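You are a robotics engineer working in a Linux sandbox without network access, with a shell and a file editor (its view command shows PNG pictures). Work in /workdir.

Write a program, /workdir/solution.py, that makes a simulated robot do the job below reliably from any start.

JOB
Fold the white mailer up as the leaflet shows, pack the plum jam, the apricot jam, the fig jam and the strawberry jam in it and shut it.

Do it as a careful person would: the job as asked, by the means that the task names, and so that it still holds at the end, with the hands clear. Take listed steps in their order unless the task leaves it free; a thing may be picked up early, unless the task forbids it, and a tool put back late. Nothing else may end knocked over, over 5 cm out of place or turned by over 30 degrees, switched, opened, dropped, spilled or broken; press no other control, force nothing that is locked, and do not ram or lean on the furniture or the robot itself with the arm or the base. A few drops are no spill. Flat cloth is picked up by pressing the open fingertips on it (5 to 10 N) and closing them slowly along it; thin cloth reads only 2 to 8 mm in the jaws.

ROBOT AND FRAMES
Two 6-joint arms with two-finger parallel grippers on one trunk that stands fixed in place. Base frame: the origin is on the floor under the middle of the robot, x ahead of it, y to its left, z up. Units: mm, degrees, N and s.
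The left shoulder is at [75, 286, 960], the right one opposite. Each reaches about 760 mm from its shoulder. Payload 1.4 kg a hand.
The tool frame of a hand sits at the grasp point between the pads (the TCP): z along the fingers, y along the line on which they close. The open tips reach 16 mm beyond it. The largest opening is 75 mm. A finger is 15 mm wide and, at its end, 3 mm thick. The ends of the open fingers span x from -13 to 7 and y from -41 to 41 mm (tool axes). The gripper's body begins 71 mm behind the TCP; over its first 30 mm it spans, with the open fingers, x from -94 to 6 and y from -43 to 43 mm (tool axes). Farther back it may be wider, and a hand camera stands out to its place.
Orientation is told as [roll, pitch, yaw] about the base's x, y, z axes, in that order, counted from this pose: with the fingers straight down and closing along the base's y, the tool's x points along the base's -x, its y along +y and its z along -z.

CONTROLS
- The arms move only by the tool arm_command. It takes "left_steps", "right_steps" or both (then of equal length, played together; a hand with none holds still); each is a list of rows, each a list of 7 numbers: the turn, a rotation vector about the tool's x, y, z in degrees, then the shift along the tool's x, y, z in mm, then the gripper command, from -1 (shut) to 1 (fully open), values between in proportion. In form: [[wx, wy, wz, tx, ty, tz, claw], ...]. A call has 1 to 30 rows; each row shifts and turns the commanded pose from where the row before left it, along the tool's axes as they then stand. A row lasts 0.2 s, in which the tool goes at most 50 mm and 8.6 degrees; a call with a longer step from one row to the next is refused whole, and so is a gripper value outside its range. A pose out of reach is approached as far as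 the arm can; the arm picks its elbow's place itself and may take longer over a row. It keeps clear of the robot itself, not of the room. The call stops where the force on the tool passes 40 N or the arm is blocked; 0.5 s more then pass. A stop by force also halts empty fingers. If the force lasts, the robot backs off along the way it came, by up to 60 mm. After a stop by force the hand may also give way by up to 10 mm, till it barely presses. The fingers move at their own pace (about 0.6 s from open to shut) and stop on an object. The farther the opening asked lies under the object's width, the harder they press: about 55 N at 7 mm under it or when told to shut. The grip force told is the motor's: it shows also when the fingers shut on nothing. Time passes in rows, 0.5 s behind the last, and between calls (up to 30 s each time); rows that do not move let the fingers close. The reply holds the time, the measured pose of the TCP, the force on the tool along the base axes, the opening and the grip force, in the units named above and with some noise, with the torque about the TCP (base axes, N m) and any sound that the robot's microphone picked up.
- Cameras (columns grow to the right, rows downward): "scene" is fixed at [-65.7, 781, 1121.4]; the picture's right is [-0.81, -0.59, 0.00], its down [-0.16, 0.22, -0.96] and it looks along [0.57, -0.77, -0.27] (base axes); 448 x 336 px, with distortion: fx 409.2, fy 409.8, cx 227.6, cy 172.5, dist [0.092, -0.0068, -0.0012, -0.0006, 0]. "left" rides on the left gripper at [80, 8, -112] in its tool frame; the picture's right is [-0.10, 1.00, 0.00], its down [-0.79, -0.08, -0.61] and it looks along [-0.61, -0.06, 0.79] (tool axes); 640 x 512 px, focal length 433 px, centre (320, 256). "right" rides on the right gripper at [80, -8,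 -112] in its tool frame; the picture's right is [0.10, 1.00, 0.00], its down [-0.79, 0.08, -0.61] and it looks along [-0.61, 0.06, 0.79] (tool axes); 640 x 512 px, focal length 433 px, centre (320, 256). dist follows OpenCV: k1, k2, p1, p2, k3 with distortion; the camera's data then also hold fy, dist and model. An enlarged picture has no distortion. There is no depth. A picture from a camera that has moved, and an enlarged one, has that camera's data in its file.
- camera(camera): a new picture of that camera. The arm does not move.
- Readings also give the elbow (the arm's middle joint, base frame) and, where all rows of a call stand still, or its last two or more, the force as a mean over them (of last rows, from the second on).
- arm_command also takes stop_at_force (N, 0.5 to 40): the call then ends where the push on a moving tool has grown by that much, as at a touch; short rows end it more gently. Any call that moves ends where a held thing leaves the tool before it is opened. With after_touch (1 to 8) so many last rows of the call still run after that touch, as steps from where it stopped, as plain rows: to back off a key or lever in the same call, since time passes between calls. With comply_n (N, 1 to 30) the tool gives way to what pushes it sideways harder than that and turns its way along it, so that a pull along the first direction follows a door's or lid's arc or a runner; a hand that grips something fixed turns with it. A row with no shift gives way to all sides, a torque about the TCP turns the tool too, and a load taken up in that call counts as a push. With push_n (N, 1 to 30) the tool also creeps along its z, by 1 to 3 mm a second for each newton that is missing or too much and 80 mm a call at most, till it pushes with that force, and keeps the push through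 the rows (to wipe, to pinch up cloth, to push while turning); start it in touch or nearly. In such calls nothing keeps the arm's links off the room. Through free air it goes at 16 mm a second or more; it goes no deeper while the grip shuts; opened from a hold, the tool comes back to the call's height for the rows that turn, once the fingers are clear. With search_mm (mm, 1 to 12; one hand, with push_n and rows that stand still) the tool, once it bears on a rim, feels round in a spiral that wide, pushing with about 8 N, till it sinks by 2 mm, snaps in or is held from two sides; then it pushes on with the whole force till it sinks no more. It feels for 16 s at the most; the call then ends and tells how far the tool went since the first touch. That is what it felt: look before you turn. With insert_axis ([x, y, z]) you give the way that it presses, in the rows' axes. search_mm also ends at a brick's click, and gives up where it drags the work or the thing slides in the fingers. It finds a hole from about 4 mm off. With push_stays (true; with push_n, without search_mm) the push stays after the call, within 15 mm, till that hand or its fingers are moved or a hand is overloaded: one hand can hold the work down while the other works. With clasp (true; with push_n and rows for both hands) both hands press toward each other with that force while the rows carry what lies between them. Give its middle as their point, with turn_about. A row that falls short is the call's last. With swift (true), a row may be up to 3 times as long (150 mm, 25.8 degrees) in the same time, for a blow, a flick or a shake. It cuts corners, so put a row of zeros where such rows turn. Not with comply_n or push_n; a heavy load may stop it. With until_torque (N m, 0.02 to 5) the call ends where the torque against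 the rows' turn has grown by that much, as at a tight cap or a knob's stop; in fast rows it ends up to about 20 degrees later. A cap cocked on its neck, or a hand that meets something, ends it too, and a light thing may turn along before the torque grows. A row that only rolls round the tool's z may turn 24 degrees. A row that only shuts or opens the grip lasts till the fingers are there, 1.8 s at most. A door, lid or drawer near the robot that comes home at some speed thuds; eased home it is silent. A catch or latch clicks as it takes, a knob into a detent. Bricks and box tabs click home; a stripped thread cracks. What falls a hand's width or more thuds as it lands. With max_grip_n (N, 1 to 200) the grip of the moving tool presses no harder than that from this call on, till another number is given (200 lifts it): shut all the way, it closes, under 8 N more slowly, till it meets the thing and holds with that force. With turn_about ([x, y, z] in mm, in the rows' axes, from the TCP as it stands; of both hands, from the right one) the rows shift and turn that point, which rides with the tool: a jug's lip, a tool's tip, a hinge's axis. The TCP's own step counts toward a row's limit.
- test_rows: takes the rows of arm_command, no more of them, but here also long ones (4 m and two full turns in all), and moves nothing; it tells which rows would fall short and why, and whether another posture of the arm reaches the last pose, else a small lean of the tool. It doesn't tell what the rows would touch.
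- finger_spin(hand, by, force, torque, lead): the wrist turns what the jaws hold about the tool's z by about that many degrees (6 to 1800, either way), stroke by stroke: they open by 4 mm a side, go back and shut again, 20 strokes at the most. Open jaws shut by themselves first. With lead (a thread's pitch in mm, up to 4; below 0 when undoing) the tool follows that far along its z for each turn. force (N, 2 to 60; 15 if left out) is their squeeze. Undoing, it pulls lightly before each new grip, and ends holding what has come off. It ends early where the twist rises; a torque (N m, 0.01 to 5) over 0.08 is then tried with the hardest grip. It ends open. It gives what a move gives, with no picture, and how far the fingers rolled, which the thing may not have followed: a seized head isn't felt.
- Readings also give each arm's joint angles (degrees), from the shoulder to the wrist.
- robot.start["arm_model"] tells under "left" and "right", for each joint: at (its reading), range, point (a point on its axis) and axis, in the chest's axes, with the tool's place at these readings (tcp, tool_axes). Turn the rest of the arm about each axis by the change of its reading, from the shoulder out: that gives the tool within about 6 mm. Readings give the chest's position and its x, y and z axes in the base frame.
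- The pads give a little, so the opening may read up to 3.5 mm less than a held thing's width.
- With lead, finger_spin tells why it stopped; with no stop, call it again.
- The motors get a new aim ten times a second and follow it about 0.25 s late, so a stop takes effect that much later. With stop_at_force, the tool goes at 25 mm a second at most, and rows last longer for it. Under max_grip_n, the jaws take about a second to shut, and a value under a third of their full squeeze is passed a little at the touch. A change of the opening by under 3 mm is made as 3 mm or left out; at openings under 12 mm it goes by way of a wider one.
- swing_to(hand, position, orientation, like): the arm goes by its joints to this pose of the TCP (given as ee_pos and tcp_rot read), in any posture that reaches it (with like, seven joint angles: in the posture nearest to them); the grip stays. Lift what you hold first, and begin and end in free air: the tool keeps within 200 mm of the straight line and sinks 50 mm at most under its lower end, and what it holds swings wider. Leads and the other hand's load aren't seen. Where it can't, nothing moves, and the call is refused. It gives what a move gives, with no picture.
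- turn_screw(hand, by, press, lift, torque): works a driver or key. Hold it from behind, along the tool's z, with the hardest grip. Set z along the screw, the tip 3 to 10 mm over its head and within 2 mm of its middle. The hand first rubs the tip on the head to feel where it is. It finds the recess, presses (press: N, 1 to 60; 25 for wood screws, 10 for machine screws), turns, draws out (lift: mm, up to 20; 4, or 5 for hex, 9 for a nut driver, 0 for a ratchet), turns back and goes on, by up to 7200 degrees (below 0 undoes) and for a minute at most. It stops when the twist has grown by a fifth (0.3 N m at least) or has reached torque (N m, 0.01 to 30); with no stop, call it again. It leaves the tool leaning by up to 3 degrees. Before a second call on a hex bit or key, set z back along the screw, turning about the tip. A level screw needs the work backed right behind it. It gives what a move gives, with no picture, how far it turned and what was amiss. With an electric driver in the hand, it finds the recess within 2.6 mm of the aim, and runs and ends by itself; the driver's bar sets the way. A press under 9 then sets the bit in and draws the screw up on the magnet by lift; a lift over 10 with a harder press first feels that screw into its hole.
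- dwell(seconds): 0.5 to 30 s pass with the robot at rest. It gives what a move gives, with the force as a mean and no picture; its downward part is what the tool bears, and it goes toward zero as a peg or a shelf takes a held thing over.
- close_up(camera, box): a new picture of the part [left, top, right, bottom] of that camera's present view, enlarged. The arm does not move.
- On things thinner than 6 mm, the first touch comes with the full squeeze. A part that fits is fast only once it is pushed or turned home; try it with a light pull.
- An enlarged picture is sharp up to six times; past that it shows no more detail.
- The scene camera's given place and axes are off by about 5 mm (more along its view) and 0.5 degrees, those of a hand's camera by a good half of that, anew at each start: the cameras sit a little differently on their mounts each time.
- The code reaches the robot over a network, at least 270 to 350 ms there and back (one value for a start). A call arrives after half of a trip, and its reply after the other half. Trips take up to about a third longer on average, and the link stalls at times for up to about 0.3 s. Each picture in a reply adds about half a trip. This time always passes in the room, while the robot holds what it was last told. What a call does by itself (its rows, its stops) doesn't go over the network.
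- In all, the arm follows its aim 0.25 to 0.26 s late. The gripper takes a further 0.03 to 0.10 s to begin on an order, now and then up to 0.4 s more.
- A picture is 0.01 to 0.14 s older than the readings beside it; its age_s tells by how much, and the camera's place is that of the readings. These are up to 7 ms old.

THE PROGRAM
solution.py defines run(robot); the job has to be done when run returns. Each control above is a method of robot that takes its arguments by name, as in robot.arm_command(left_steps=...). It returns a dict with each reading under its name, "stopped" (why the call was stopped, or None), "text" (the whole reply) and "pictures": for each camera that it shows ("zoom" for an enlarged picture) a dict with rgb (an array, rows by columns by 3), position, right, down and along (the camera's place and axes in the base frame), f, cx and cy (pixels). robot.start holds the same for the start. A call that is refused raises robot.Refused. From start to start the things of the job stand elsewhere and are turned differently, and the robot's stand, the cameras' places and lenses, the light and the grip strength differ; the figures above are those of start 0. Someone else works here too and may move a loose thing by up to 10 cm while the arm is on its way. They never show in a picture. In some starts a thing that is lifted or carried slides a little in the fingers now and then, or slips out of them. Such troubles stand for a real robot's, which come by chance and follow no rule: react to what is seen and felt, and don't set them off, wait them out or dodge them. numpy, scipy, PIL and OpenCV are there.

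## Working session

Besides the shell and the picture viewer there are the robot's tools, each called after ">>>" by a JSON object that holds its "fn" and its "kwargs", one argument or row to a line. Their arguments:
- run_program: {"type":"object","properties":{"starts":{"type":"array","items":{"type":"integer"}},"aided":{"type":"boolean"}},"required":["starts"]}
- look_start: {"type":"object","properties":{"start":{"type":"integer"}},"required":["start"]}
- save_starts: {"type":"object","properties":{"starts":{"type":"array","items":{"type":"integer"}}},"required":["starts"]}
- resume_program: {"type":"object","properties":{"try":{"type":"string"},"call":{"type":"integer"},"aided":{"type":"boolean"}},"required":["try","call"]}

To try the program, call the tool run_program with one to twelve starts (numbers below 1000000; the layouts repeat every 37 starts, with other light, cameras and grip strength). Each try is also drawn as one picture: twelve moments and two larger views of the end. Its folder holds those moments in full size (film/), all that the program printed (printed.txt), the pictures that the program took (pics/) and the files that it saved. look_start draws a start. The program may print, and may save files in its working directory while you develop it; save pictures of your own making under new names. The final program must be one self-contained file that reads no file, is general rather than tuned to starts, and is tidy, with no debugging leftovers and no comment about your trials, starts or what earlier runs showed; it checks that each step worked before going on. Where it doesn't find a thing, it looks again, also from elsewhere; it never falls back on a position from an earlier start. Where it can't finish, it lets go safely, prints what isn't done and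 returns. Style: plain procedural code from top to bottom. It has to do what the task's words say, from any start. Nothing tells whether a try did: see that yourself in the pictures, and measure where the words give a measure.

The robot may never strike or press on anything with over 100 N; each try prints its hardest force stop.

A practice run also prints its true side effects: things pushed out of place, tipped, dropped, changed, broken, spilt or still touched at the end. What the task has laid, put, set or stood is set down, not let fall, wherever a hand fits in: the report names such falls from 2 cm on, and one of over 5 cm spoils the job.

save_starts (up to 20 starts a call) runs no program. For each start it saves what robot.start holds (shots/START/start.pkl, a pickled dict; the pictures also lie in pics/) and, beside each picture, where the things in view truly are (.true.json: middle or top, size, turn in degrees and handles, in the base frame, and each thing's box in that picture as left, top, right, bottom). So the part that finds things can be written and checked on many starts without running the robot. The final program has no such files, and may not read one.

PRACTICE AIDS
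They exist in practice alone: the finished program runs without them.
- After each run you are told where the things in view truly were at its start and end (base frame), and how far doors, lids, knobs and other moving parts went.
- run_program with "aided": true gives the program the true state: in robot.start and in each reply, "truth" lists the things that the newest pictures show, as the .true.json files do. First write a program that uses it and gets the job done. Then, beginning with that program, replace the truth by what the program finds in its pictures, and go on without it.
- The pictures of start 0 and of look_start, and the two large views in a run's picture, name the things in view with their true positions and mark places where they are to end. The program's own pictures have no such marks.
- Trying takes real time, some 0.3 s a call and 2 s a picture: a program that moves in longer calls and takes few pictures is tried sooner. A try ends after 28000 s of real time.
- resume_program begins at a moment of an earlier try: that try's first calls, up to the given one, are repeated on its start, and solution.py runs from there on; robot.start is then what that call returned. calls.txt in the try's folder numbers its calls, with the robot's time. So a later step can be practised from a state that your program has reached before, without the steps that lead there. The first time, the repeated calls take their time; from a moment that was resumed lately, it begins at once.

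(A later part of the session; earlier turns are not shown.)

```bash
cd /workdir; cat src/d_move.py src/e_find.py
```

```text
# ---------------------------------------------------------------- moving

def aim(pose, grip, force=(0, 0, 0), off=(0, 0, TIP), shut=False):
    """A way point: the true pose, the opening, and the force to give there at a point of the tool.

    With shut the jaws are told to close all the way, and the opening is the one that they should stop at.
    """
    return SimpleNamespace(p=np.asarray(pose[0], float), R=pose[1], grip=grip, force=np.asarray(force, float),
                           off=np.asarray(off, float), shut=shut)


def at(point, axes, grip=0.0, finger=0, force=(0, 0, 0), shut=False):
    """A way point told in the mailer's frame: where the fingertips are, or the inner edge of one of them."""
    A = box_frame(S.x)[1]
    R = A @ axes
    off = [0, finger * (grip / 2 + 0.7), TIP]
    return aim((world(point) - R @ off, R), grip, A @ np.asarray(force, float), off, shut)


def on(panel, angles, point, axes, grip, force=(0, 0, 0), shut=False):
    """A way point that rides with a panel when the creases stand at these angles; told as for the flat blank."""
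    R, t = panel_frames({**folds(S.x), **angles})[panel]
    return at(t + R @ np.asarray(point, float), R @ axes, grip, 0, force, shut)


def shifted(point, shift):
    return aim((point.p + shift, point.R), point.grip, shut=point.shut)


def take_reading(reply):
    """Keeps a reply, and follows the way that each joint last moved and what that does to its play."""
    S.reading = reply
    S.clicked |= 'click' in reply['text']
    for hand in SIDE:
        q = read_joints(hand)
        kept = np.ones(len(S.x))
        kept[ARM[hand][PLAY]] = np.exp(-np.abs(q - S.joints[hand]) / 30)
        S.x = S.x * kept
        S.P = S.P * np.outer(kept, kept) + np.diag((1 - kept ** 2) * PLAY_SPREAD ** 2)
        S.way[hand] = np.clip(S.way[hand] + (q - S.joints[hand]) / 0.4, -1, 1)
        S.joints[hand] = q


def felt(hand):
    return np.linalg.norm(S.reading[hand + '_contact_force'])


def squeeze(hand):
    return S.reading[hand + '_finger_force']


def forget_aim(hand):
    """After a stop the commanded pose is no longer known, and is reckoned from the readings."""
    q = read_joints(hand)
    p, _, points, axes = chain(hand, q)
    load = torques(points, axes, p, S.reading[hand + '_contact_force']) + axes @ S.reading[hand + '_ft_torque']
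    S.command[hand], S.reckoned[hand] = chain(hand, q - MOTOR_GIVE * load)[:2], True
    S.aim[hand] = aim(true_pose(hand), S.aim[hand].grip, shut=S.aim[hand].shut)


def claw(point):
    return -1.0 if point.shut else float(np.clip(point.grip / 37.5 - 1, -1, 1))


def rows_through(hand, points):
    """Rows for arm_command, with the arm's errors and its give under each point's force allowed for."""
    rows, way, last = [], S.way[hand], joints_for(hand, S.aim[hand].p, S.aim[hand].R)[0]
    for point in points:
        q = joints_for(hand, point.p, point.R)[0]
        way, last = np.clip(way + (q - last) / 0.4, -1, 1), q
        give = np.degrees(torques(*chain(hand, q)[2:], point.p + point.R @ point.off, point.force) / JOINT_STIFFNESS)
        p, R = chain(hand, q - joint_error(S.x, hand, gravity(hand, q), way) + give + FRICTION_LAG * way)[:2]
        p0, R0 = S.command[hand]
        turn, shift = rot_vector(R0.T @ R), p - p0
        count = int(max(np.linalg.norm(turn) / 8.5, np.linalg.norm(shift) / 49)) + 1
        for k in range(count):
            rows.append([*(turn / count).tolist(), *((R0 @ rot(turn * k / count)).T @ shift / count).tolist(), claw(point)])
        S.command[hand], S.aim[hand] = (p, R), point
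    return rows


def between(last, points, step):
    """The way points with straight steps of at most this length filled in."""
    out = []
    for point in points:
        turn = rot_vector(last.R.T @ point.R)
        count = int(max(np.linalg.norm(point.p - last.p) / step, np.linalg.norm(turn) / min(7, step / 2),
                        np.linalg.norm(point.force - last.force) / 3)) + 1
        for share in np.arange(1, count + 1) / count:
            p, grip, force, off = (a + (b - a) * share for a, b in (
                (last.p, point.p), (last.grip, point.grip), (last.force, point.force), (last.off, point.off)))
            out.append(aim((p, last.R @ rot(turn * share)), grip, force, off, point.shut))
        last = point
    return out


def drive(ways, step=30.0, rest=1, grip_limit=None):
    """Takes one hand or both through their way points, with some rows of rest at the end.

    A hand that holds the mailer down takes up its push again after a stop. Card that comes out of the jaws is no
    reason to give up, as long as no jar is being carried.
    """
    ways = {hand: between(S.aim[hand], points, step) for hand, points in ways.items()}
    if min(margin(hand, point.p, point.R) for hand, points in ways.items() for point in points) < -1:
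        raise Upset('a way point is out of reach')
    count = max(map(len, ways.values())) + rest
    ways = {hand: points + points[-1:] * (count - len(points)) for hand, points in ways.items()}
    done = 0
    while done < count:
        for hand, point in S.holding.items():
            if hand not in ways and S.aim[hand] is not point:
                take_reading(S.robot.arm_command(**{hand + '_steps': rows_through(hand, [point])}))
        rows = {hand + '_steps': rows_through(hand, points[done:done + 24])[:30] for hand, points in ways.items()}
        length = max(map(len, rows.values()))
        for own in rows.values():
            own += [[0.0] * 6 + own[-1][6:]] * (length - len(own))
        take_reading(S.robot.arm_command(**rows, **({'max_grip_n': grip_limit} if grip_limit else {})))
        if not S.reading['stopped'] and 'out of reach' not in S.reading['text']:
            done += 24
            continue
        for hand in SIDE:
            forget_aim(hand)
        row = re.search(r'stopped in row (\d+).*left the tool', S.reading['text'])
        if S.carrying or not row:
            raise Upset('the arm was stopped')
        done += max(int(row[1]) - 1, 1)


def move(hand, points, step=30.0, rest=1, grip_limit=None):
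    drive({hand: points}, step, rest, grip_limit)


def set_jaws(hand, opening, grip_limit=200, shut=False, rows=4):
    """Moves the jaws alone."""
    last = S.aim[hand]
    S.aim[hand] = aim((last.p, last.R), opening, last.force, last.off, shut)
    take_reading(S.robot.arm_command(**{hand + '_steps': [[0.0] * 6 + [claw(S.aim[hand])]] * rows}, max_grip_n=grip_limit))


# ---------------------------------------------------------------- choosing postures and ways

def card_points(x):
    return on_panels(panel_poses(x), SPOTS[:, 0].astype(int), np.c_[SPOTS[:, 1:], np.zeros(len(SPOTS))])


def bulks(hand, points):
    return np.vstack([bulk(hand, point.p, point.R, point.grip) for point in points])


def to_things(points):
    """How far these points are from the robot's stand, the leaflet beyond the blank, the tray and the jars."""
    height = points[:, 2] - TABLE
    gaps = [np.maximum(points[:, 0] - 130, height - 130), S.far + 0.3 * height - points[:, 0]]
    if S.tray is not None:
        gaps.append(np.maximum(np.abs((points - S.tray[0]) @ S.tray[1])[:, :2].max(axis=1) - 90, height - 12))
    gaps += [np.maximum(np.linalg.norm(points[:, :2] - jar, axis=1) - 28, height - 56) for jar in S.jars]
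    return np.min(gaps, axis=0)


def room(hand, point, card, other=None, first=FINGERS):
    """The room that the hand has at a way point. The fingers may touch the card unless first is 0.

    Where the hand presses down, how far that is from the table's edge counts as room too.
    """
    balls = bulk(hand, point.p, point.R, point.grip)
    places, gaps = balls[:, :3], to_things(balls[:, :3])
    gaps[first:] = np.min([gaps[first:], places[first:, 2] - TABLE - 2, cdist(places[first:], card).min(axis=1)], axis=0)
    if other is not None:
        gaps = np.minimum(gaps, (cdist(places, other[:, :3]) - other[:, 3]).min(axis=1) - 32)
    pressing = [point.p[0] + point.R[0] @ [point.off[0], s * point.grip / 2, point.off[2]] - S.edge for s in (1, -1) if point.force[2] < -10]
    return min([np.min(gaps - balls[:, 3]), *pressing])


def easiest(hand, point, options, keys, other=None, further=lambda P: []):
    """Plans a stroke: of the (cost, option) pairs it takes the one whose key way points are best reached and have room.

    point(option, ...) makes the stroke's way points; keys and further list some, given that function with the option
    filled in. At the further ones the card will have moved. A score of 14 is the best; under 0 the stroke may well fail.
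    """
    card, best = card_points(S.x), (-15.0, 0, options[0][1])
    for cost, option in sorted(options, key=lambda pair: pair[0]):
        if 14 - cost <= best[0]:
            break
        P, reach, tight = partial(point, option), 14, 0
        checks = [(key, card) for key in keys(P)] + [(key, [[0, 0, 0]]) for key in further(P)]
        for key, _ in checks:
            spare = margin(hand, key.p, key.R)
            reach = min(reach, spare - 3 * max(4 - spare, 0))
            if reach - cost <= best[0]:
                break
        for key, obstacle in checks:
            if reach + tight - cost <= best[0]:
                break
            tight = min(tight, room(hand, key, obstacle, other) - 8)
        if reach + tight - cost > best[0]:
            best = (reach + tight - cost, cost, option)
    P = partial(point, best[2])
    return SimpleNamespace(hand=hand, score=best[0] + 0.6 * best[1], option=best[2], point=P, bulk=bulks(hand, keys(P) + further(P)))


def other_hand(hand):
    return bulks(OTHER[hand], [S.aim[OTHER[hand]]])


def swing(hand, start, end):
    """Way points that turn the joints evenly from one way point to another."""
    first, last = joints_for(hand, start.p, start.R)[0], joints_for(hand, end.p, end.R)[0]
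    count = int(np.abs(last - first).max() / 5) + 1
    return [aim(chain(hand, q)[:2], end.grip, shut=end.shut) for q in np.linspace(first, last, count + 1)[1:-1]] + [end]


def go(hand, point, rest=1):
    """Goes through free air to a way point, by as high a way as it takes to keep clear."""
    start, card, other, ways = S.aim[hand], card_points(S.x), other_hand(hand), []
    need = min(20, *(room(hand, end, card, other, 0) - 2 for end in (start, point)))
    for lift in (0, 40, 80, 130):
        ends = [shifted(end, UP * min(lift, max(TABLE + 90 + lift - end.p[2], 0))) for end in (start, point)]
        if lift == 0 or min(margin(hand, end.p, end.R) for end in ends) > 0:
            way = [ends[0], *swing(hand, *ends), point] if lift else swing(hand, start, point)
            ways.append((min(room(hand, step, card, other, 0) for step in way), way))
            if ways[-1][0] >= need:
                break
    move(hand, max(ways, key=lambda pair: pair[0])[1], rest=rest)
    if S.reckoned[hand]:
        p, R = S.command[hand]
        like = np.insert(joints_for(hand, p, R)[0], 2, 0)
        try:
            take_reading(S.robot.swing_to(hand=hand, position=p.tolist(), orientation=roll_pitch_yaw(R).tolist(), like=like.tolist()))
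            S.reckoned[hand] = False
        except S.robot.Refused:
            pass


def park(hand):
    s = SIDE[hand]
    point = aim((np.array([290, 470 * s, 980]), tool_axes(10 * s)), 75)
    if np.linalg.norm(S.aim[hand].p - point.p) > 30:
        go(hand, point)


def withdraw(hand):
    """Lets go of whatever the hand is at, and draws it back along its fingers and up."""
    S.holding.pop(hand, None)
    for _ in range(3):
        last = S.aim[hand] = aim(true_pose(hand), gap(hand))
        if last.p[2] > TABLE + 165:
            return
        eased = aim((last.p + 2 * UP, last.R), min(last.grip + 16, 75))
        back = shifted(eased, 35 * UP - 35 * last.R[:, 2])
        high = shifted(back, UP * max(TABLE + 170 - back.p[2], 0))
        try:
            return move(hand, [eased] * 4 + [point for point in (back, high) if margin(hand, point.p, point.R) > 0], 12, 1, 200)
        except Upset:
            pass


# ---------------------------------------------------------------- finding things

JAR_TOP = TABLE + 52
LID_RADIUS = 19.5
LIKELY = [(420, 200), (420, 320), (400, 70), (520, 200), (320, 200)]
SURVEY = [(0, 0, 15, 310), (70, 0, 20, 290), (-70, 0, 20, 290), (0, 0, 35, 290), (60, 80, 25, 290), (-60, -80, 25, 290), (0, 0, 0, 330)]


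def vantage(hand, target, yaw, toward, lean, distance):
    """The way point from which the camera sees the target just beyond the fingertips, or nearly; angles count from outward."""
    azimuth = outward(hand, target)
    R = tool_axes(azimuth + yaw, azimuth + toward, lean)
    for nearer in range(0, 160, 20):
        p = target - nearer * heading(azimuth) - R @ (np.array([80, 0, -111]) + distance * np.array([-0.44, 0, 0.9]))
        if margin(hand, p, R) > 4 and room(hand, aim((p, R), 75), card_points(S.x), other_hand(hand), 0) > 15:
            return aim((p, R), 75)
    return None


def views_of(hand, target, postures):
    """Takes a picture of the target from each of these postures that can be had."""
    for posture in postures:
        point = vantage(hand, target, *posture)
        if point is not None:
            go(hand, point, rest=2)
            yield look(hand)


def follow(view):
    """Fits a view near the estimate, or farther off in case the mailer has been moved."""
    return best_fit(view, [(S.x[BOX], 20, 6), (S.x[BOX], 60, 12), (S.x[BOX], 135, 30)])


def see(view):
    """Follows the mailer in a view after it has been handled."""
    doubt(BOX, (4, 4, 1.5))
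    for name, k in FOLD.items():
        if abs(fold(name)) > 10 and name not in S.locked:
            S.P[k, k] = max(S.P[k, k], 2.5 ** 2)
    return follow(view)


def survey(hand, names=()):
    """Looks from above, and then from elsewhere, till the mailer and the angles of these creases have been seen."""
    if OTHER[hand] not in S.holding:
        park(OTHER[hand])
    for view in views_of(hand, world([40, 0, 20]), SURVEY):
        if see(view) and all(spread(name) < 5 for name in names):
            return
    raise Upset('the mailer cannot be made out')


def check(hand, angles):
    """Sees what a stroke has made of these creases, which should now be near these angles."""
    for name, angle in angles.items():
        expect(FOLD[name], angle, 30)
    if not see(look(hand)) or any(spread(name) > 5 for name in angles):
        survey(hand, angles)


def approach(hand, start):
    """Goes to where a stroke starts, and makes sure from there that the mailer is where it was planned for."""
    if OTHER[hand] not in S.holding:
        park(OTHER[hand])
    planned = start()
    go(hand, planned, rest=2)
    if not see(look(hand)):
        survey(hand)
        go(hand, start())
    if np.linalg.norm(start().p - planned.p) > 25:
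        raise Upset('the mailer has been moved')


def locate(targets):
    """Looks for the mailer at these places, whichever way it may lie, and takes the way that two views bear out best."""
    park('right')
    for target in targets:
        views = list(views_of('left', np.array([*target, TABLE]), [(0, 0, 5, 370), (70, 0, 15, 350)]))
        x, P, found = S.x, S.P, [(60, S.x, S.P)]
        for azimuth in range(0, 360 * bool(views), 40):
            S.x, S.P = x.copy(), P.copy()
            expect(BOX, (*target, azimuth), (200, 200, 90))
            if fit_view(views[0], 170, 20) > 0.5 and all(fit_view(view, 40, 8) > 0.5 for view in views[1:]):
                found.append((sum(support(S.x, view) for view in views), S.x, S.P))
        _, S.x, S.P = max(found, key=lambda fit: fit[0])
        if S.x is not x:
            S.x[BOX[2]] = wrapped(S.x[BOX[2]])
            return
    raise Unfinished('the mailer was not found')


def calibrate(hand):
    """Learns the arm's errors by looking at the flat blank in several postures."""
    middle = world([20, 0, 0])
    middle[0] = np.clip(middle[0], 380, 450)
    if hand == 'left':
        postures = [(80, 0, 15, 240), (60, 90, 25, 240), (0, -90, 25, 240), (-80, 0, 10, 260), (-70, -90, 20, 220), (0, 90, 25, 220),
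                    (0, 180, 10, 240), (0, 0, 25, 240)]
    else:
        middle[1] = min(middle[1] - 50, 200)
        postures = [(0, 0, 20, 300), (-90, 0, 30, 240), (-90, 0, 42, 220), (-50, 20, 35, 240), (50, -20, 35, 240), (90, 0, 38, 240)]
    park(OTHER[hand])
    views = [view for view in views_of(hand, middle, postures) if follow(view)]
    if len(views) < 3:
        raise Unfinished(f'the {hand} camera does not show the blank')
    fit_fingertips(views)


def table_edge_in(view):
    """The x of the farthest line across the bare table at which the colour changes for good, or 0 if there is none."""
    xs = np.arange(120.0, S.x[BOX[0]] - 40, 2)
    x, y = np.meshgrid(xs, np.arange(-500.0, 700, 4))
    grid = np.dstack([x, y, np.full_like(x, TABLE)])
    bare = cdist(grid.reshape(-1, 3), card_points(S.x)[::3]).min(axis=1).reshape(x.shape) > 16
    pixels = project(view, camera_pose(S.x, view), grid)
    tones, seen = sample(view.tones, pixels) / [0.35, 0.2], bare & (sample(view.clear, pixels) > 0.99)
    steps = [np.abs(np.roll(tones, k, axis=1) - np.roll(tones, -k, axis=1)).max(axis=2) for k in (2, 4)]
    seen = np.roll(seen, 4, axis=1) & np.roll(seen, -4, axis=1)
    shares = np.sum(np.clip(np.min(steps, axis=0), 0, 1) * seen, axis=0) / np.maximum(seen.sum(axis=0), 35)
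    return xs[4:-4][shares[4:-4] > 0.85].max(initial=0)


def find_table_edge():
    """The x of the table's near edge, looked for on both sides of the blank."""
    edges = []
    for hand, s in SIDE.items():
        park(OTHER[hand])
        for x, yaw in ((230, 90), (310, 70)):
            target = np.array([x, S.x[BOX[1]] + 150 if s > 0 else -130, TABLE])
            edges += map(table_edge_in, views_of(hand, target, [(s * yaw, 0, 5, 320)]))
    return max(edges, default=0) or card_points(S.x)[:, 0].min() + 30


def lid_scores(view, middle, half, cell):
    """For a grid in the plane of the jars' lids, how much each place looks like the middle of an even, yellow disc."""
    rim = int(30 / cell)
    steps = np.arange(-int(half / cell) - rim, int(half / cell) + rim + 1) * cell
    x, y = np.meshgrid(middle[0] + steps, middle[1] + steps)
    pixels = project(view, camera_pose(S.x, view), np.dstack([x, y, np.full_like(x, JAR_TOP)]))
    colours = cv2.GaussianBlur(np.log(sample(view.rgb.astype(np.float32), pixels) + 12), (0, 0), 0.7)
    seen = np.float32(sample(view.clear, pixels) > 0.99)

    def ring(image, radius, azimuth):
        column, row = rim + np.int32(np.round(radius / cell * heading(azimuth)[:2]))
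        return image[row:row + len(steps) - 2 * rim, column:column + len(steps) - 2 * rim]

    yellow, edge, yellower = colours @ np.float32([-0.7, 1, -0.3]), 0, 0
    for azimuth in range(0, 360, 12):
        core, inside, outside = (ring(colours, LID_RADIUS + d, azimuth) for d in (-8, -3, 2))
        shown = ring(seen, LID_RADIUS, azimuth) / 30
        edge += shown * (np.minimum(np.abs(inside - outside).max(axis=2) / 0.15, 1) - np.minimum(np.abs(inside - core).max(axis=2) / 0.3, 1))
        yellower += shown * np.clip((ring(yellow, LID_RADIUS - 6, azimuth) - ring(yellow, LID_RADIUS + 6, azimuth)) / 0.06, -1, 1)
    return cv2.GaussianBlur(edge * np.clip(yellower + 0.3, 0, 1), (0, 0), 1 / cell), np.dstack([x, y])[rim:-rim, rim:-rim]


def lids_in(view, middle, half, cell=1.5, least=0.42):
    """The middles of the jars' lids that a view shows, the clearest first."""
    scores, grid = lid_scores(view, middle, half, cell)
    lids = []
    while scores.max() > least:
        lids.append(grid[np.unravel_index(scores.argmax(), scores.shape)])
        scores[np.linalg.norm(grid - lids[-1], axis=2) < 40] = 0
    return lids


def in_mailer(lid):
    origin, A = box_frame(S.x)
    return np.all(np.abs((lid - origin[:2]) @ A[:2, :2]) < [55, 80])


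def find_jars(count):
    """Looks over the right half of the table till it has seen this many jars standing outside the mailer."""
    park('left')
    S.jars = []
    for posture in ((0, 0, 0, 300), (50, 0, 15, 300), (-50, 0, 15, 300)):
        for place in ((500, -200), (450, -320), (500, -70), (600, -200), (420, 20)):
            for view in views_of('right', np.array([*place, JAR_TOP]), [posture]):
                for lid in lids_in(view, place, 270):
                    if not in_mailer(lid) and all(np.linalg.norm(lid - jar) > 40 for jar in S.jars):
                        S.jars.append(lid)
                if len(S.jars) >= count:
                    return
    raise Unfinished(f'only {len(S.jars)} of {count} jars were found')


def tray_under(jars):
    """The middle and the axes of the square tray on which the four jars stand."""
    sides = [complex(*(a - b)) for a, b in product(jars, jars) if 60 < np.linalg.norm(a - b) < 100]
    return np.array([*np.mean(jars, axis=0), TABLE]), rot(np.angle(sum(side ** 4 for side in sides), deg=True) / 4 * UP)
```

```bash
cd /workdir; cat src/f_place.py src/h_pack.py
```

```text
# ---------------------------------------------------------------- trying again, and putting the mailer where a stroke can be done

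# The flaps that can be raised from flat: a point on the crease, the way that the flap lies from there, and its depth.
FLAPS = {('wing', 1): ((186, 76.7), 90, 51.8), ('wing', -1): ((186, -76.7), -90, 51.8), 'tuck': ((231, 0), 0, 56),
         'front': ((-57.5, 0), 180, 62.5), ('inner', 1): ((0, 158), 90, 58), ('inner', -1): ((0, -158), -90, 58)}
WINGS = [('wing', 1), ('wing', -1)]


def clear_hands():
    for hand in sorted(SIDE, key=lambda hand: hand in S.holding):
        withdraw(hand)


def recover():
    """After an upset: lets go, and sees how things stand."""
    doubt(BOX, (10, 10, 4))
    for hand in SIDE:
        try:
            clear_hands()
            return survey(hand, [name for name in CREASES if spread(name) > 20])
        except Upset:
            pass
    locate([S.x[BOX[:2]], *LIKELY])


def until(done, stroke, what, tries=4):
    """Repeats a stroke, which is told the number of the try, till its work is seen to be done."""
    for attempt in range(tries):
        if done():
            return
        try:
            stroke(attempt)
        except Upset:
            recover()
    if not done():
        raise Unfinished(what)


def moved_with(points, place):
    """Where points that ride with the mailer come to when it is put at this place: x, y and azimuth."""
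    return (points - box_frame(S.x)[0]) @ rot((place[2] - S.x[BOX[2]]) * UP).T + [*place[:2], TABLE]


def leeway(card, place, inset):
    """How far the mailer would be from other things at this place, and from coming within inset of the table's edge."""
    return min(to_things(moved_with(card, place)).min(), place[0] - S.edge - inset + 8)


def route(target):
    """Places for the mailer on its way to the target, bulging out where the straight way is not clear."""
    start, card, routes = S.x[BOX], card_points(S.x), []
    way = np.array([*(target - start)[:2], wrapped(target[2] - start[2])])
    shares = np.linspace(0, 1, int(max(abs(way[2]) / 8, np.linalg.norm(way[:2]) / 30)) + 3)[:, None]
    for bulge in ((0, 0), (0, 40), (-40, 0), (40, 0), (-40, 50), (40, 50), (0, 90), (-50, 100), (50, 100)):
        places = start + shares * way + sin(180 * shares) * [*bulge, 0]
        routes.append((min(5, *(leeway(card, place, 30) for place in places[1:-1])) - np.hypot(*bulge) / 50, places))
    return max(routes, key=lambda pair: pair[0])[1]


def handles():
    """The flaps that stand firmly enough to drag the mailer by."""
    names = ['front'] if fold('back') > 20 else [*WINGS, 'front', 'tuck']
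    return [name for name in names if 55 < fold(name) < 115]


def plan_slide(shift):
    def point(option, z=0, force=0, share=0):
        spot, yaw, lean = option
        azimuth = outward('left', world([*spot, 0])) - S.x[BOX[2]] + yaw
        result = at([*spot, CARD + z], tool_axes(azimuth, azimuth, lean), 70, 0, [0, 0, -force])
        result.p += share * shift
        return result

    options = [(abs(yaw) / 20 + abs(lean - 15) / 8 + np.hypot(spot[0] - 50, spot[1]) / 40, (spot, yaw, lean))
               for spot in product((50, 0, -35), (0, 45, -45)) for yaw in (0, -30, 30) for lean in (5, 15, 25, 35)]
    return easiest('left', point, options, lambda P: [P(0, 14), P(90)], further=lambda P: [P(0, 14, 1), P(90, 0, 1)])


def slide(target):
    """Presses the open fingertips on the flat blank and slides it toward a place; it follows them most of the way."""
    shift = np.array([*(target - S.x[BOX[:2]]), 0])
    P = plan_slide(shift).point
    approach('left', lambda: P(90))
    move('left', [P(12), P(-1), P(0, 14)], 15, 2)
    way = [P(0, 14, 1), P(4, 0, 1), P(90, 0, 1)]
    S.x[BOX] += 0.7 * shift
    doubt(BOX, (30, 30, 10))
    move('left', way, 10)
    survey('left')


def plan_drag(hand, name, places):
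    """Plans a drag through these places, or only through the first ones if the hand cannot follow so far."""
    crease, out, _ = FLAPS[name]

    def point(option, z=0, grip=2, shut=False, place=None):
        flip, slant, _ = option
        result = at([*crease, 22 + z], rot(slant * heading(out)) @ tool_axes(out + 90 * flip), grip, shut=shut)
        if place is not None:
            result.p, result.R = moved_with(result.p, place), rot((place[2] - S.x[BOX[2]]) * UP) @ result.R
        return result

    counts = {max(int(len(places) * share), 2) for share in (1, 0.75, 0.5, 0.3)}
    options = [(20 * (1 - count / len(places)) + abs(slant) / 6, (flip, slant, count))
               for flip in (1, -1) for slant in range(-36, 37, 6) for count in counts]
    return easiest(hand, point, options, lambda P: [P(0, 44), P(65, 44)],
                   further=lambda P: [P(z, place=place) for place in places[P.args[0][2] - 1:0:-2] for z in (0, 65)])


def drag(target):
    """Drags the mailer by a standing flap toward a place, as far as one grip allows."""
    places = route(target)
    plan = max((plan_drag(hand, name, places) for hand in SIDE for name in handles()),
               key=lambda plan: plan.score + 3 * (plan.hand == 'left'))
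    hand, P, places = plan.hand, plan.point, places[1:plan.option[2]]
    approach(hand, lambda: P(65, 44))
    move(hand, [P(0, 44)], 15)
    move(hand, [P(shut=True)], 15, 5, 30)
    if gap(hand) < 1.2:
        raise Upset('the jaws missed the flap')
    doubt(BOX, (30, 30, 10))
    move(hand, [P(2, shut=True, place=place) for place in places], 12, 2)
    S.x[BOX] = places[-1]
    move(hand, [P(), P(0, 40), P(0, 40), P(65, 44)], 15, 2, 200)
    check(hand, {})


def better_place(usual, planner, inset):
    """A place near the usual one at which the planner's strokes score well, or None if the present one will do."""
    x, card = S.x, card_points(S.x)
    usual = np.array([max(usual[0], S.edge + inset), *usual[1:]])

    def remoteness(place):
        return np.linalg.norm(np.array([*(place - usual)[:2], wrapped(place[2] - usual[2])]) / [45, 55, 18])

    def merit(place):
        S.x = x.copy()
        S.x[BOX] = place
        score = min(planner().score, 11)
        S.x = x
        return score - remoteness(place)

    best, target = merit(x[BOX]) + 2.5 + min(leeway(card, x[BOX], inset), 0), None
    for steps in (product(range(-120, 121, 30), range(-120, 161, 40), range(-60, 61, 15)), product((-15, 0, 15), (-20, 0, 20), (-7, 0, 7))):
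        for place in sorted((usual if target is None else target) + np.array(list(steps)), key=remoteness):
            if 11 - remoteness(place) > best and remoteness(place) < max(6 - best / 2, 3) and leeway(card, place, inset) >= 7:
                best, target = max((best, target), (merit(place), place), key=lambda pair: pair[0])
    return target


def placed_for(usual, planner, inset=45):
    """The planner's plan, after the mailer has been dragged to a better place for it if need be."""
    for _ in range(4):
        target = better_place(usual, planner, inset) if handles() else None
        if target is None:
            break
        drag(target)
    plan = planner()
    if plan.score <= -15:
        raise Upset('a stroke cannot be reached')
    return plan


# ---------------------------------------------------------------- packing

SEATS = [(29, 32), (29, -32), (-22, 32), (-22, -32)]


def jar_point(place, R, grip, shut=False, press=0):
    """A way point with the pads round a jar whose lid is at this place."""
    return aim((np.asarray(place) - 15 * UP - R @ [-3, 0, 8], R), grip, [0, 0, -press], shut=shut)


def seat_point(slant, seat, z, grip=44, shut=True, press=0):
    """The jar over its seat in the mailer; on its way down it keeps off the back wall."""
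    u = seat[0] - 12 * (seat[0] > 0 and z > 15)
    return jar_point(world([u, seat[1], CARD + 46 + z]), box_frame(S.x)[1] @ tool_axes(0, 0, slant), grip, shut, press)


def plan_packing():
    seats = easiest('right', seat_point, [(abs(slant - 22) / 4, slant) for slant in range(14, 35, 4)],
                    lambda P: [P(seat, z) for seat in SEATS for z in (0, 80)])
    return SimpleNamespace(score=min(seats.score, plan_lid().score + 5))


def plan_jar(jar, seat):
    def point(option, z, grip, shut=False, press=0):
        azimuth = outward('right', jar) + option[1]
        return jar_point([*jar, JAR_TOP + z], tool_axes(azimuth, azimuth, option[0]), grip, shut, press)

    options = [(abs(slant - 22) / 4 + abs(yaw) / 15, (slant, yaw)) for slant in range(14, 47, 4) for yaw in (0, -20, 20, -40, 40)]
    return easiest('right', point, options, lambda P: [P(0, 62), P(80, 62)], further=lambda P: [seat_point(P.args[0][0], seat, z) for z in (0, 80)])


def holds_jar():
    return 38 < gap('right') < 50


def set_down(point):
    """Lowers the jar by point(height) till something bears it, and opens the jaws."""
    move('right', [point(14)], 12, 2)
    free = S.reading['right_contact_force'][2]
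    for z in (10, 7, 4, 1, -1.5, -4, -6.5):
        move('right', [point(z)], 4, 2)
        if S.reading['right_contact_force'][2] > free + 7:
            break
    S.carrying = False
    move('right', [point(z + 1, 54, False)], 15, 2, 200)
    move('right', [point(14, 54, False), point(75, 54, False)], 15, 2)


def pack_jar(_):
    """Takes the farthest jar and stands it on the next free seat, the back row first."""
    if len(S.jars) + S.packed < 4:
        find_jars(4 - S.packed)
    if not S.packed:
        placed_for((400, 100, 52), plan_packing, 105)
    S.jars.sort(key=lambda jar: np.linalg.norm(jar - [60, -300]))
    jar, seat = S.jars.pop().copy(), SEATS[S.packed]
    plan = plan_jar(jar, seat)
    P, over_seat = plan.point, partial(seat_point, plan.option[0], seat)
    park('left')
    go('right', P(60, 75), rest=2)
    lids = lids_in(look('right'), jar, 20, 0.75, 0.22)
    if not lids:
        raise Upset('the jar is no longer there')
    jar[:] = lids[0]
    move('right', [P(45, 62), P(0, 62)], 15, 1, 200)
    move('right', [P(0, 44, True)], 15, 3, 35)
    if not holds_jar():
        raise Upset('the jaws missed the jar')
    S.carrying = True
    try:
        move('right', [P(80, 44, True)], 15, 0)
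        approach('right', lambda: over_seat(80))
        if not holds_jar():
            raise Upset('the jar has slipped out')
        move('right', [over_seat(70), over_seat(16)], 12, 0)
        set_down(over_seat)
    except Upset:
        if S.carrying and holds_jar():
            move('right', [shifted(S.aim['right'], UP * max(P(80, 44).p[2] - S.aim['right'].p[2], 0))], 15)
            go('right', P(80, 44, True))
            set_down(lambda z, grip=44, shut=True: P(z, grip, shut))
        raise
    finally:
        S.carrying = False
    if not lids_in(look('right'), world([*seat, 0]), 18, least=0.3):
        raise Upset('the jar does not stand on its seat')
    S.packed += 1


def pack():
    until(lambda: S.packed == 4, pack_jar, 'not all the jars are in the mailer', 10)


# ---------------------------------------------------------------- shutting

# Points of the frame that is printed on the outside of the lid, each with the way across its line.
FRAME = np.array([(220, v, -CARD / 2, 1, 0, 0) for v in range(-55, 56, 3)]
                 + [(u, 66 * s, -CARD / 2, 0, 1, 0) for u in range(170, 211, 4) for s in (1, -1)])


def square_wing(s, _):
    """Bends a wing that has come to lean outward back to upright, so that it will go inside the side wall."""
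    name = ('wing', s)
    start = fold(name)
    peak = start + 16 + (94 - start) / 0.6

    def point(option, angle, **more):
        return wing_point(option, s, {name: angle}, **more)

    options = [(abs(slant) / 6, (flip, slant)) for flip in (0, 180) for slant in range(-36, 37, 6)]
    plan = max((easiest(hand, point, options, lambda P: [P(start, out=90, grip=40), P(start), P(peak), P(90, out=90, grip=40)]) for hand in SIDE),
               key=lambda plan: plan.score)
    hand, P = plan.hand, plan.point
    approach(hand, lambda: P(start, out=90, grip=40))
    move(hand, [P(start, grip=40)], 15)
    move(hand, [P(start, shut=True)], 10, 3, 200)
    doubt(FOLD[name], 25)
    move(hand, [P(angle, shut=True) for angle in [*np.linspace(start, peak, 6), peak, peak, (peak + 90) / 2, 90]], 10)
    move(hand, [P(90, grip=40)] * 2 + [P(90, out=90, grip=40)], 12, 2)
    check(hand, {name: 90})


def lid_point(option, angle, radius, tilt, force=0, out=0, ahead=0, tuck=None):
    """A way point with one fingertip on the lid, which stands at this angle to the level; 180 is shut.

    With tuck, the other fingertip is on the tuck flap and holds it at that angle.
    """
    flip, slant, v = option

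    def along(direction):
        return np.array([cos(direction), 0, sin(direction)])

    hinge, grip = np.array([57.5, v, 64.5]), 75
    tip = hinge + radius * along(angle) + (1.4 + out) * along(angle - 90) + ahead * along(270 - tilt)
    if tuck is not None:
        span = hinge + 110.5 * along(angle) + 29 * along(tuck) + 1.4 * along(tuck - 90) - tip
        tilt, grip = np.degrees(np.arctan2(span[2], -span[0])), np.linalg.norm(span)
    return at(tip, rot([0, tilt, 0]) @ rot([slant, 0, 0]) @ tool_axes(90 * flip), grip, -flip, force * along(angle + 90))


def plan_lid():
    start = 90 + fold('lid')
    options = [(abs(slant) / 5 + abs(v) / 20, (flip, slant, v)) for flip in (1, -1) for slant in range(-40, 41, 8) for v in (-20, 0, 20)]
    return easiest('left', lid_point, options, lambda P: [P(start, 122, 40, ahead=-60), P(start, 122, 40, ahead=24), P(180, 95, -8, out=70)],
                   further=lambda P: [P(50, 112, 40, ahead=24), P(90, 80, 25), P(125, 72, 5), P(152, 72, 0, tuck=266), P(180, 95, -8)])


def frame_support(x, view):
    """How well the frame that is printed on the lid shows where this state has it."""
    steps = np.arange(-4.0, 4.1, 0.5)
    points = (FRAME[:, None, :3] + steps[:, None] * FRAME[:, None, 3:]).reshape(-1, 3)
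    pixels = project(view, camera_pose(x, view), on_panels(panel_poses(x), np.full(len(points), family('lid')[0]), points))
    bright = sample(view.tones[..., 0], pixels).reshape(len(FRAME), -1)
    line = np.clip((np.minimum(bright[:, :-8], bright[:, 8:]) - bright[:, 4:-4]) / 0.1, 0, 1) * (1 - 0.25 * np.abs(steps[4:-4]))
    return np.sum((line.max(axis=1) - 0.2) * sample(view.clear, pixels).reshape(len(FRAME), -1).min(axis=1))


def check_lid():
    """Sees how far the lid is shut. That takes several views, as a lid that is shut shows few edges of its own."""
    angles, scores = np.r_[-80.0:70:3, 70:94], []
    for view in views_of('left', world([0, 0, 40]), SURVEY):
        expect(FOLD['lid'], 88, 40)
        if see(view):
            states = [np.where(np.arange(len(S.x)) == FOLD['lid'], angle, S.x) for angle in angles]
            scores.append([support(x, view) + 4 * frame_support(x, view) for x in states])
        if len(scores) == 3:
            return expect(FOLD['lid'], angles[np.argmax(np.sum(scores, axis=0))], 2)
    expect(FOLD['lid'], 30, 50)
    raise Upset('the lid cannot be made out')


def shut_lid(_):
    """Hooks the lid, swings it over, guides the tuck flap in behind the front wall and presses the lid home."""
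    P, start = plan_lid().point, 90 + fold('lid')
    if start < 50:
        approach('left', lambda: P(start, 122, 40, ahead=-60))
        move('left', [P(start, 124, 40, ahead=24), P(start, 112, 40, ahead=24)], 15)
        move('left', [P(angle, 112, 40, 1.5, ahead=24) for angle in np.linspace(start, 50, 5)], 12)
    else:
        approach('left', lambda: P(start, 80, np.interp(start, [60, 90, 132], [38, 25, -4]), out=12, ahead=-80))
    doubt(FOLD['lid'], 50)
    if start < 160:
        stages = ((60, 88, 38), (75, 86, 32), (90, 82, 25), (105, 78, 16), (120, 74, 6), (132, 72, -4))
        move('left', [P(*stage, 2) for stage in stages[:-1] if stage[0] > start - 15] + [P(*stages[-1], 2)], 11)
        move('left', [P(136, 72, 0, 2, tuck=255), P(142, 72, 0, 2, tuck=262)], 6, 3)
        move('left', [P(150, 72, 0, 2, tuck=266), P(158, 72, 0, 2, tuck=267)], 6, 2)
    move('left', [P(160, 74, -15, 3), P(168, 85, -10, 4), P(175, 92, -8, 6)], 8, 2)
    move('left', [P(181, 95, -8, 12)], 8, 3)
    move('left', [P(180, 95, -8, out=10), P(180, 95, -8, out=70)], 10, 4)
    check_lid()


def shut():
    for name in [*WINGS, 'tuck']:
        doubt(FOLD[name], 8)
    until(lambda: max(map(spread, WINGS)) < 5, lambda _: survey('left', WINGS), 'the lid cannot be made out')
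    for s in (1, -1):
        until(lambda: fold(('wing', s)) > 84, partial(square_wing, s), 'a wing of the lid leans outward')
    until(lambda: fold('lid') > 88.5, shut_lid, 'the lid does not stay shut')


# ---------------------------------------------------------------- the job

def begin(robot):
    S.robot, S.reading = robot, robot.start
    begin_estimate()
    S.joints, S.way = {hand: read_joints(hand) for hand in SIDE}, {hand: np.zeros(6) for hand in SIDE}
    S.aim = {hand: aim(true_pose(hand), 75) for hand in SIDE}
    S.command, S.reckoned, S.holding, S.locked, S.pressed = {}, {}, {}, set(), set()
    S.edge, S.far, S.tray, S.jars = 140, 2000, None, []
    S.packed, S.carrying, S.clicked = 0, False, False
    for hand in SIDE:
        forget_aim(hand)


def look_round():
    """Finds the blank, the table's edge and the jars, and learns the errors of the arms on the way."""
    locate(LIKELY)
    for hand in SIDE:
        calibrate(hand)
    S.edge = find_table_edge()
    S.far = max(card_points(S.x)[:, 0].max() + 25, S.edge + 445)
    find_jars(4)
    S.tray = tray_under(S.jars)


def run(robot):
    begin(robot)
    steps = [(look_round, 'finding the things'), (fold_up, 'folding the mailer up'), (pack, 'packing the jars'), (shut, 'shutting the lid')]
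    try:
        while steps:
            steps[0][0]()
            steps.pop(0)
    except (Upset, Unfinished, robot.Refused) as trouble:
        print(f'Stopped because {trouble}. Not done: ' + ', '.join(what for _, what in steps) + '.')
    clear_hands()
```

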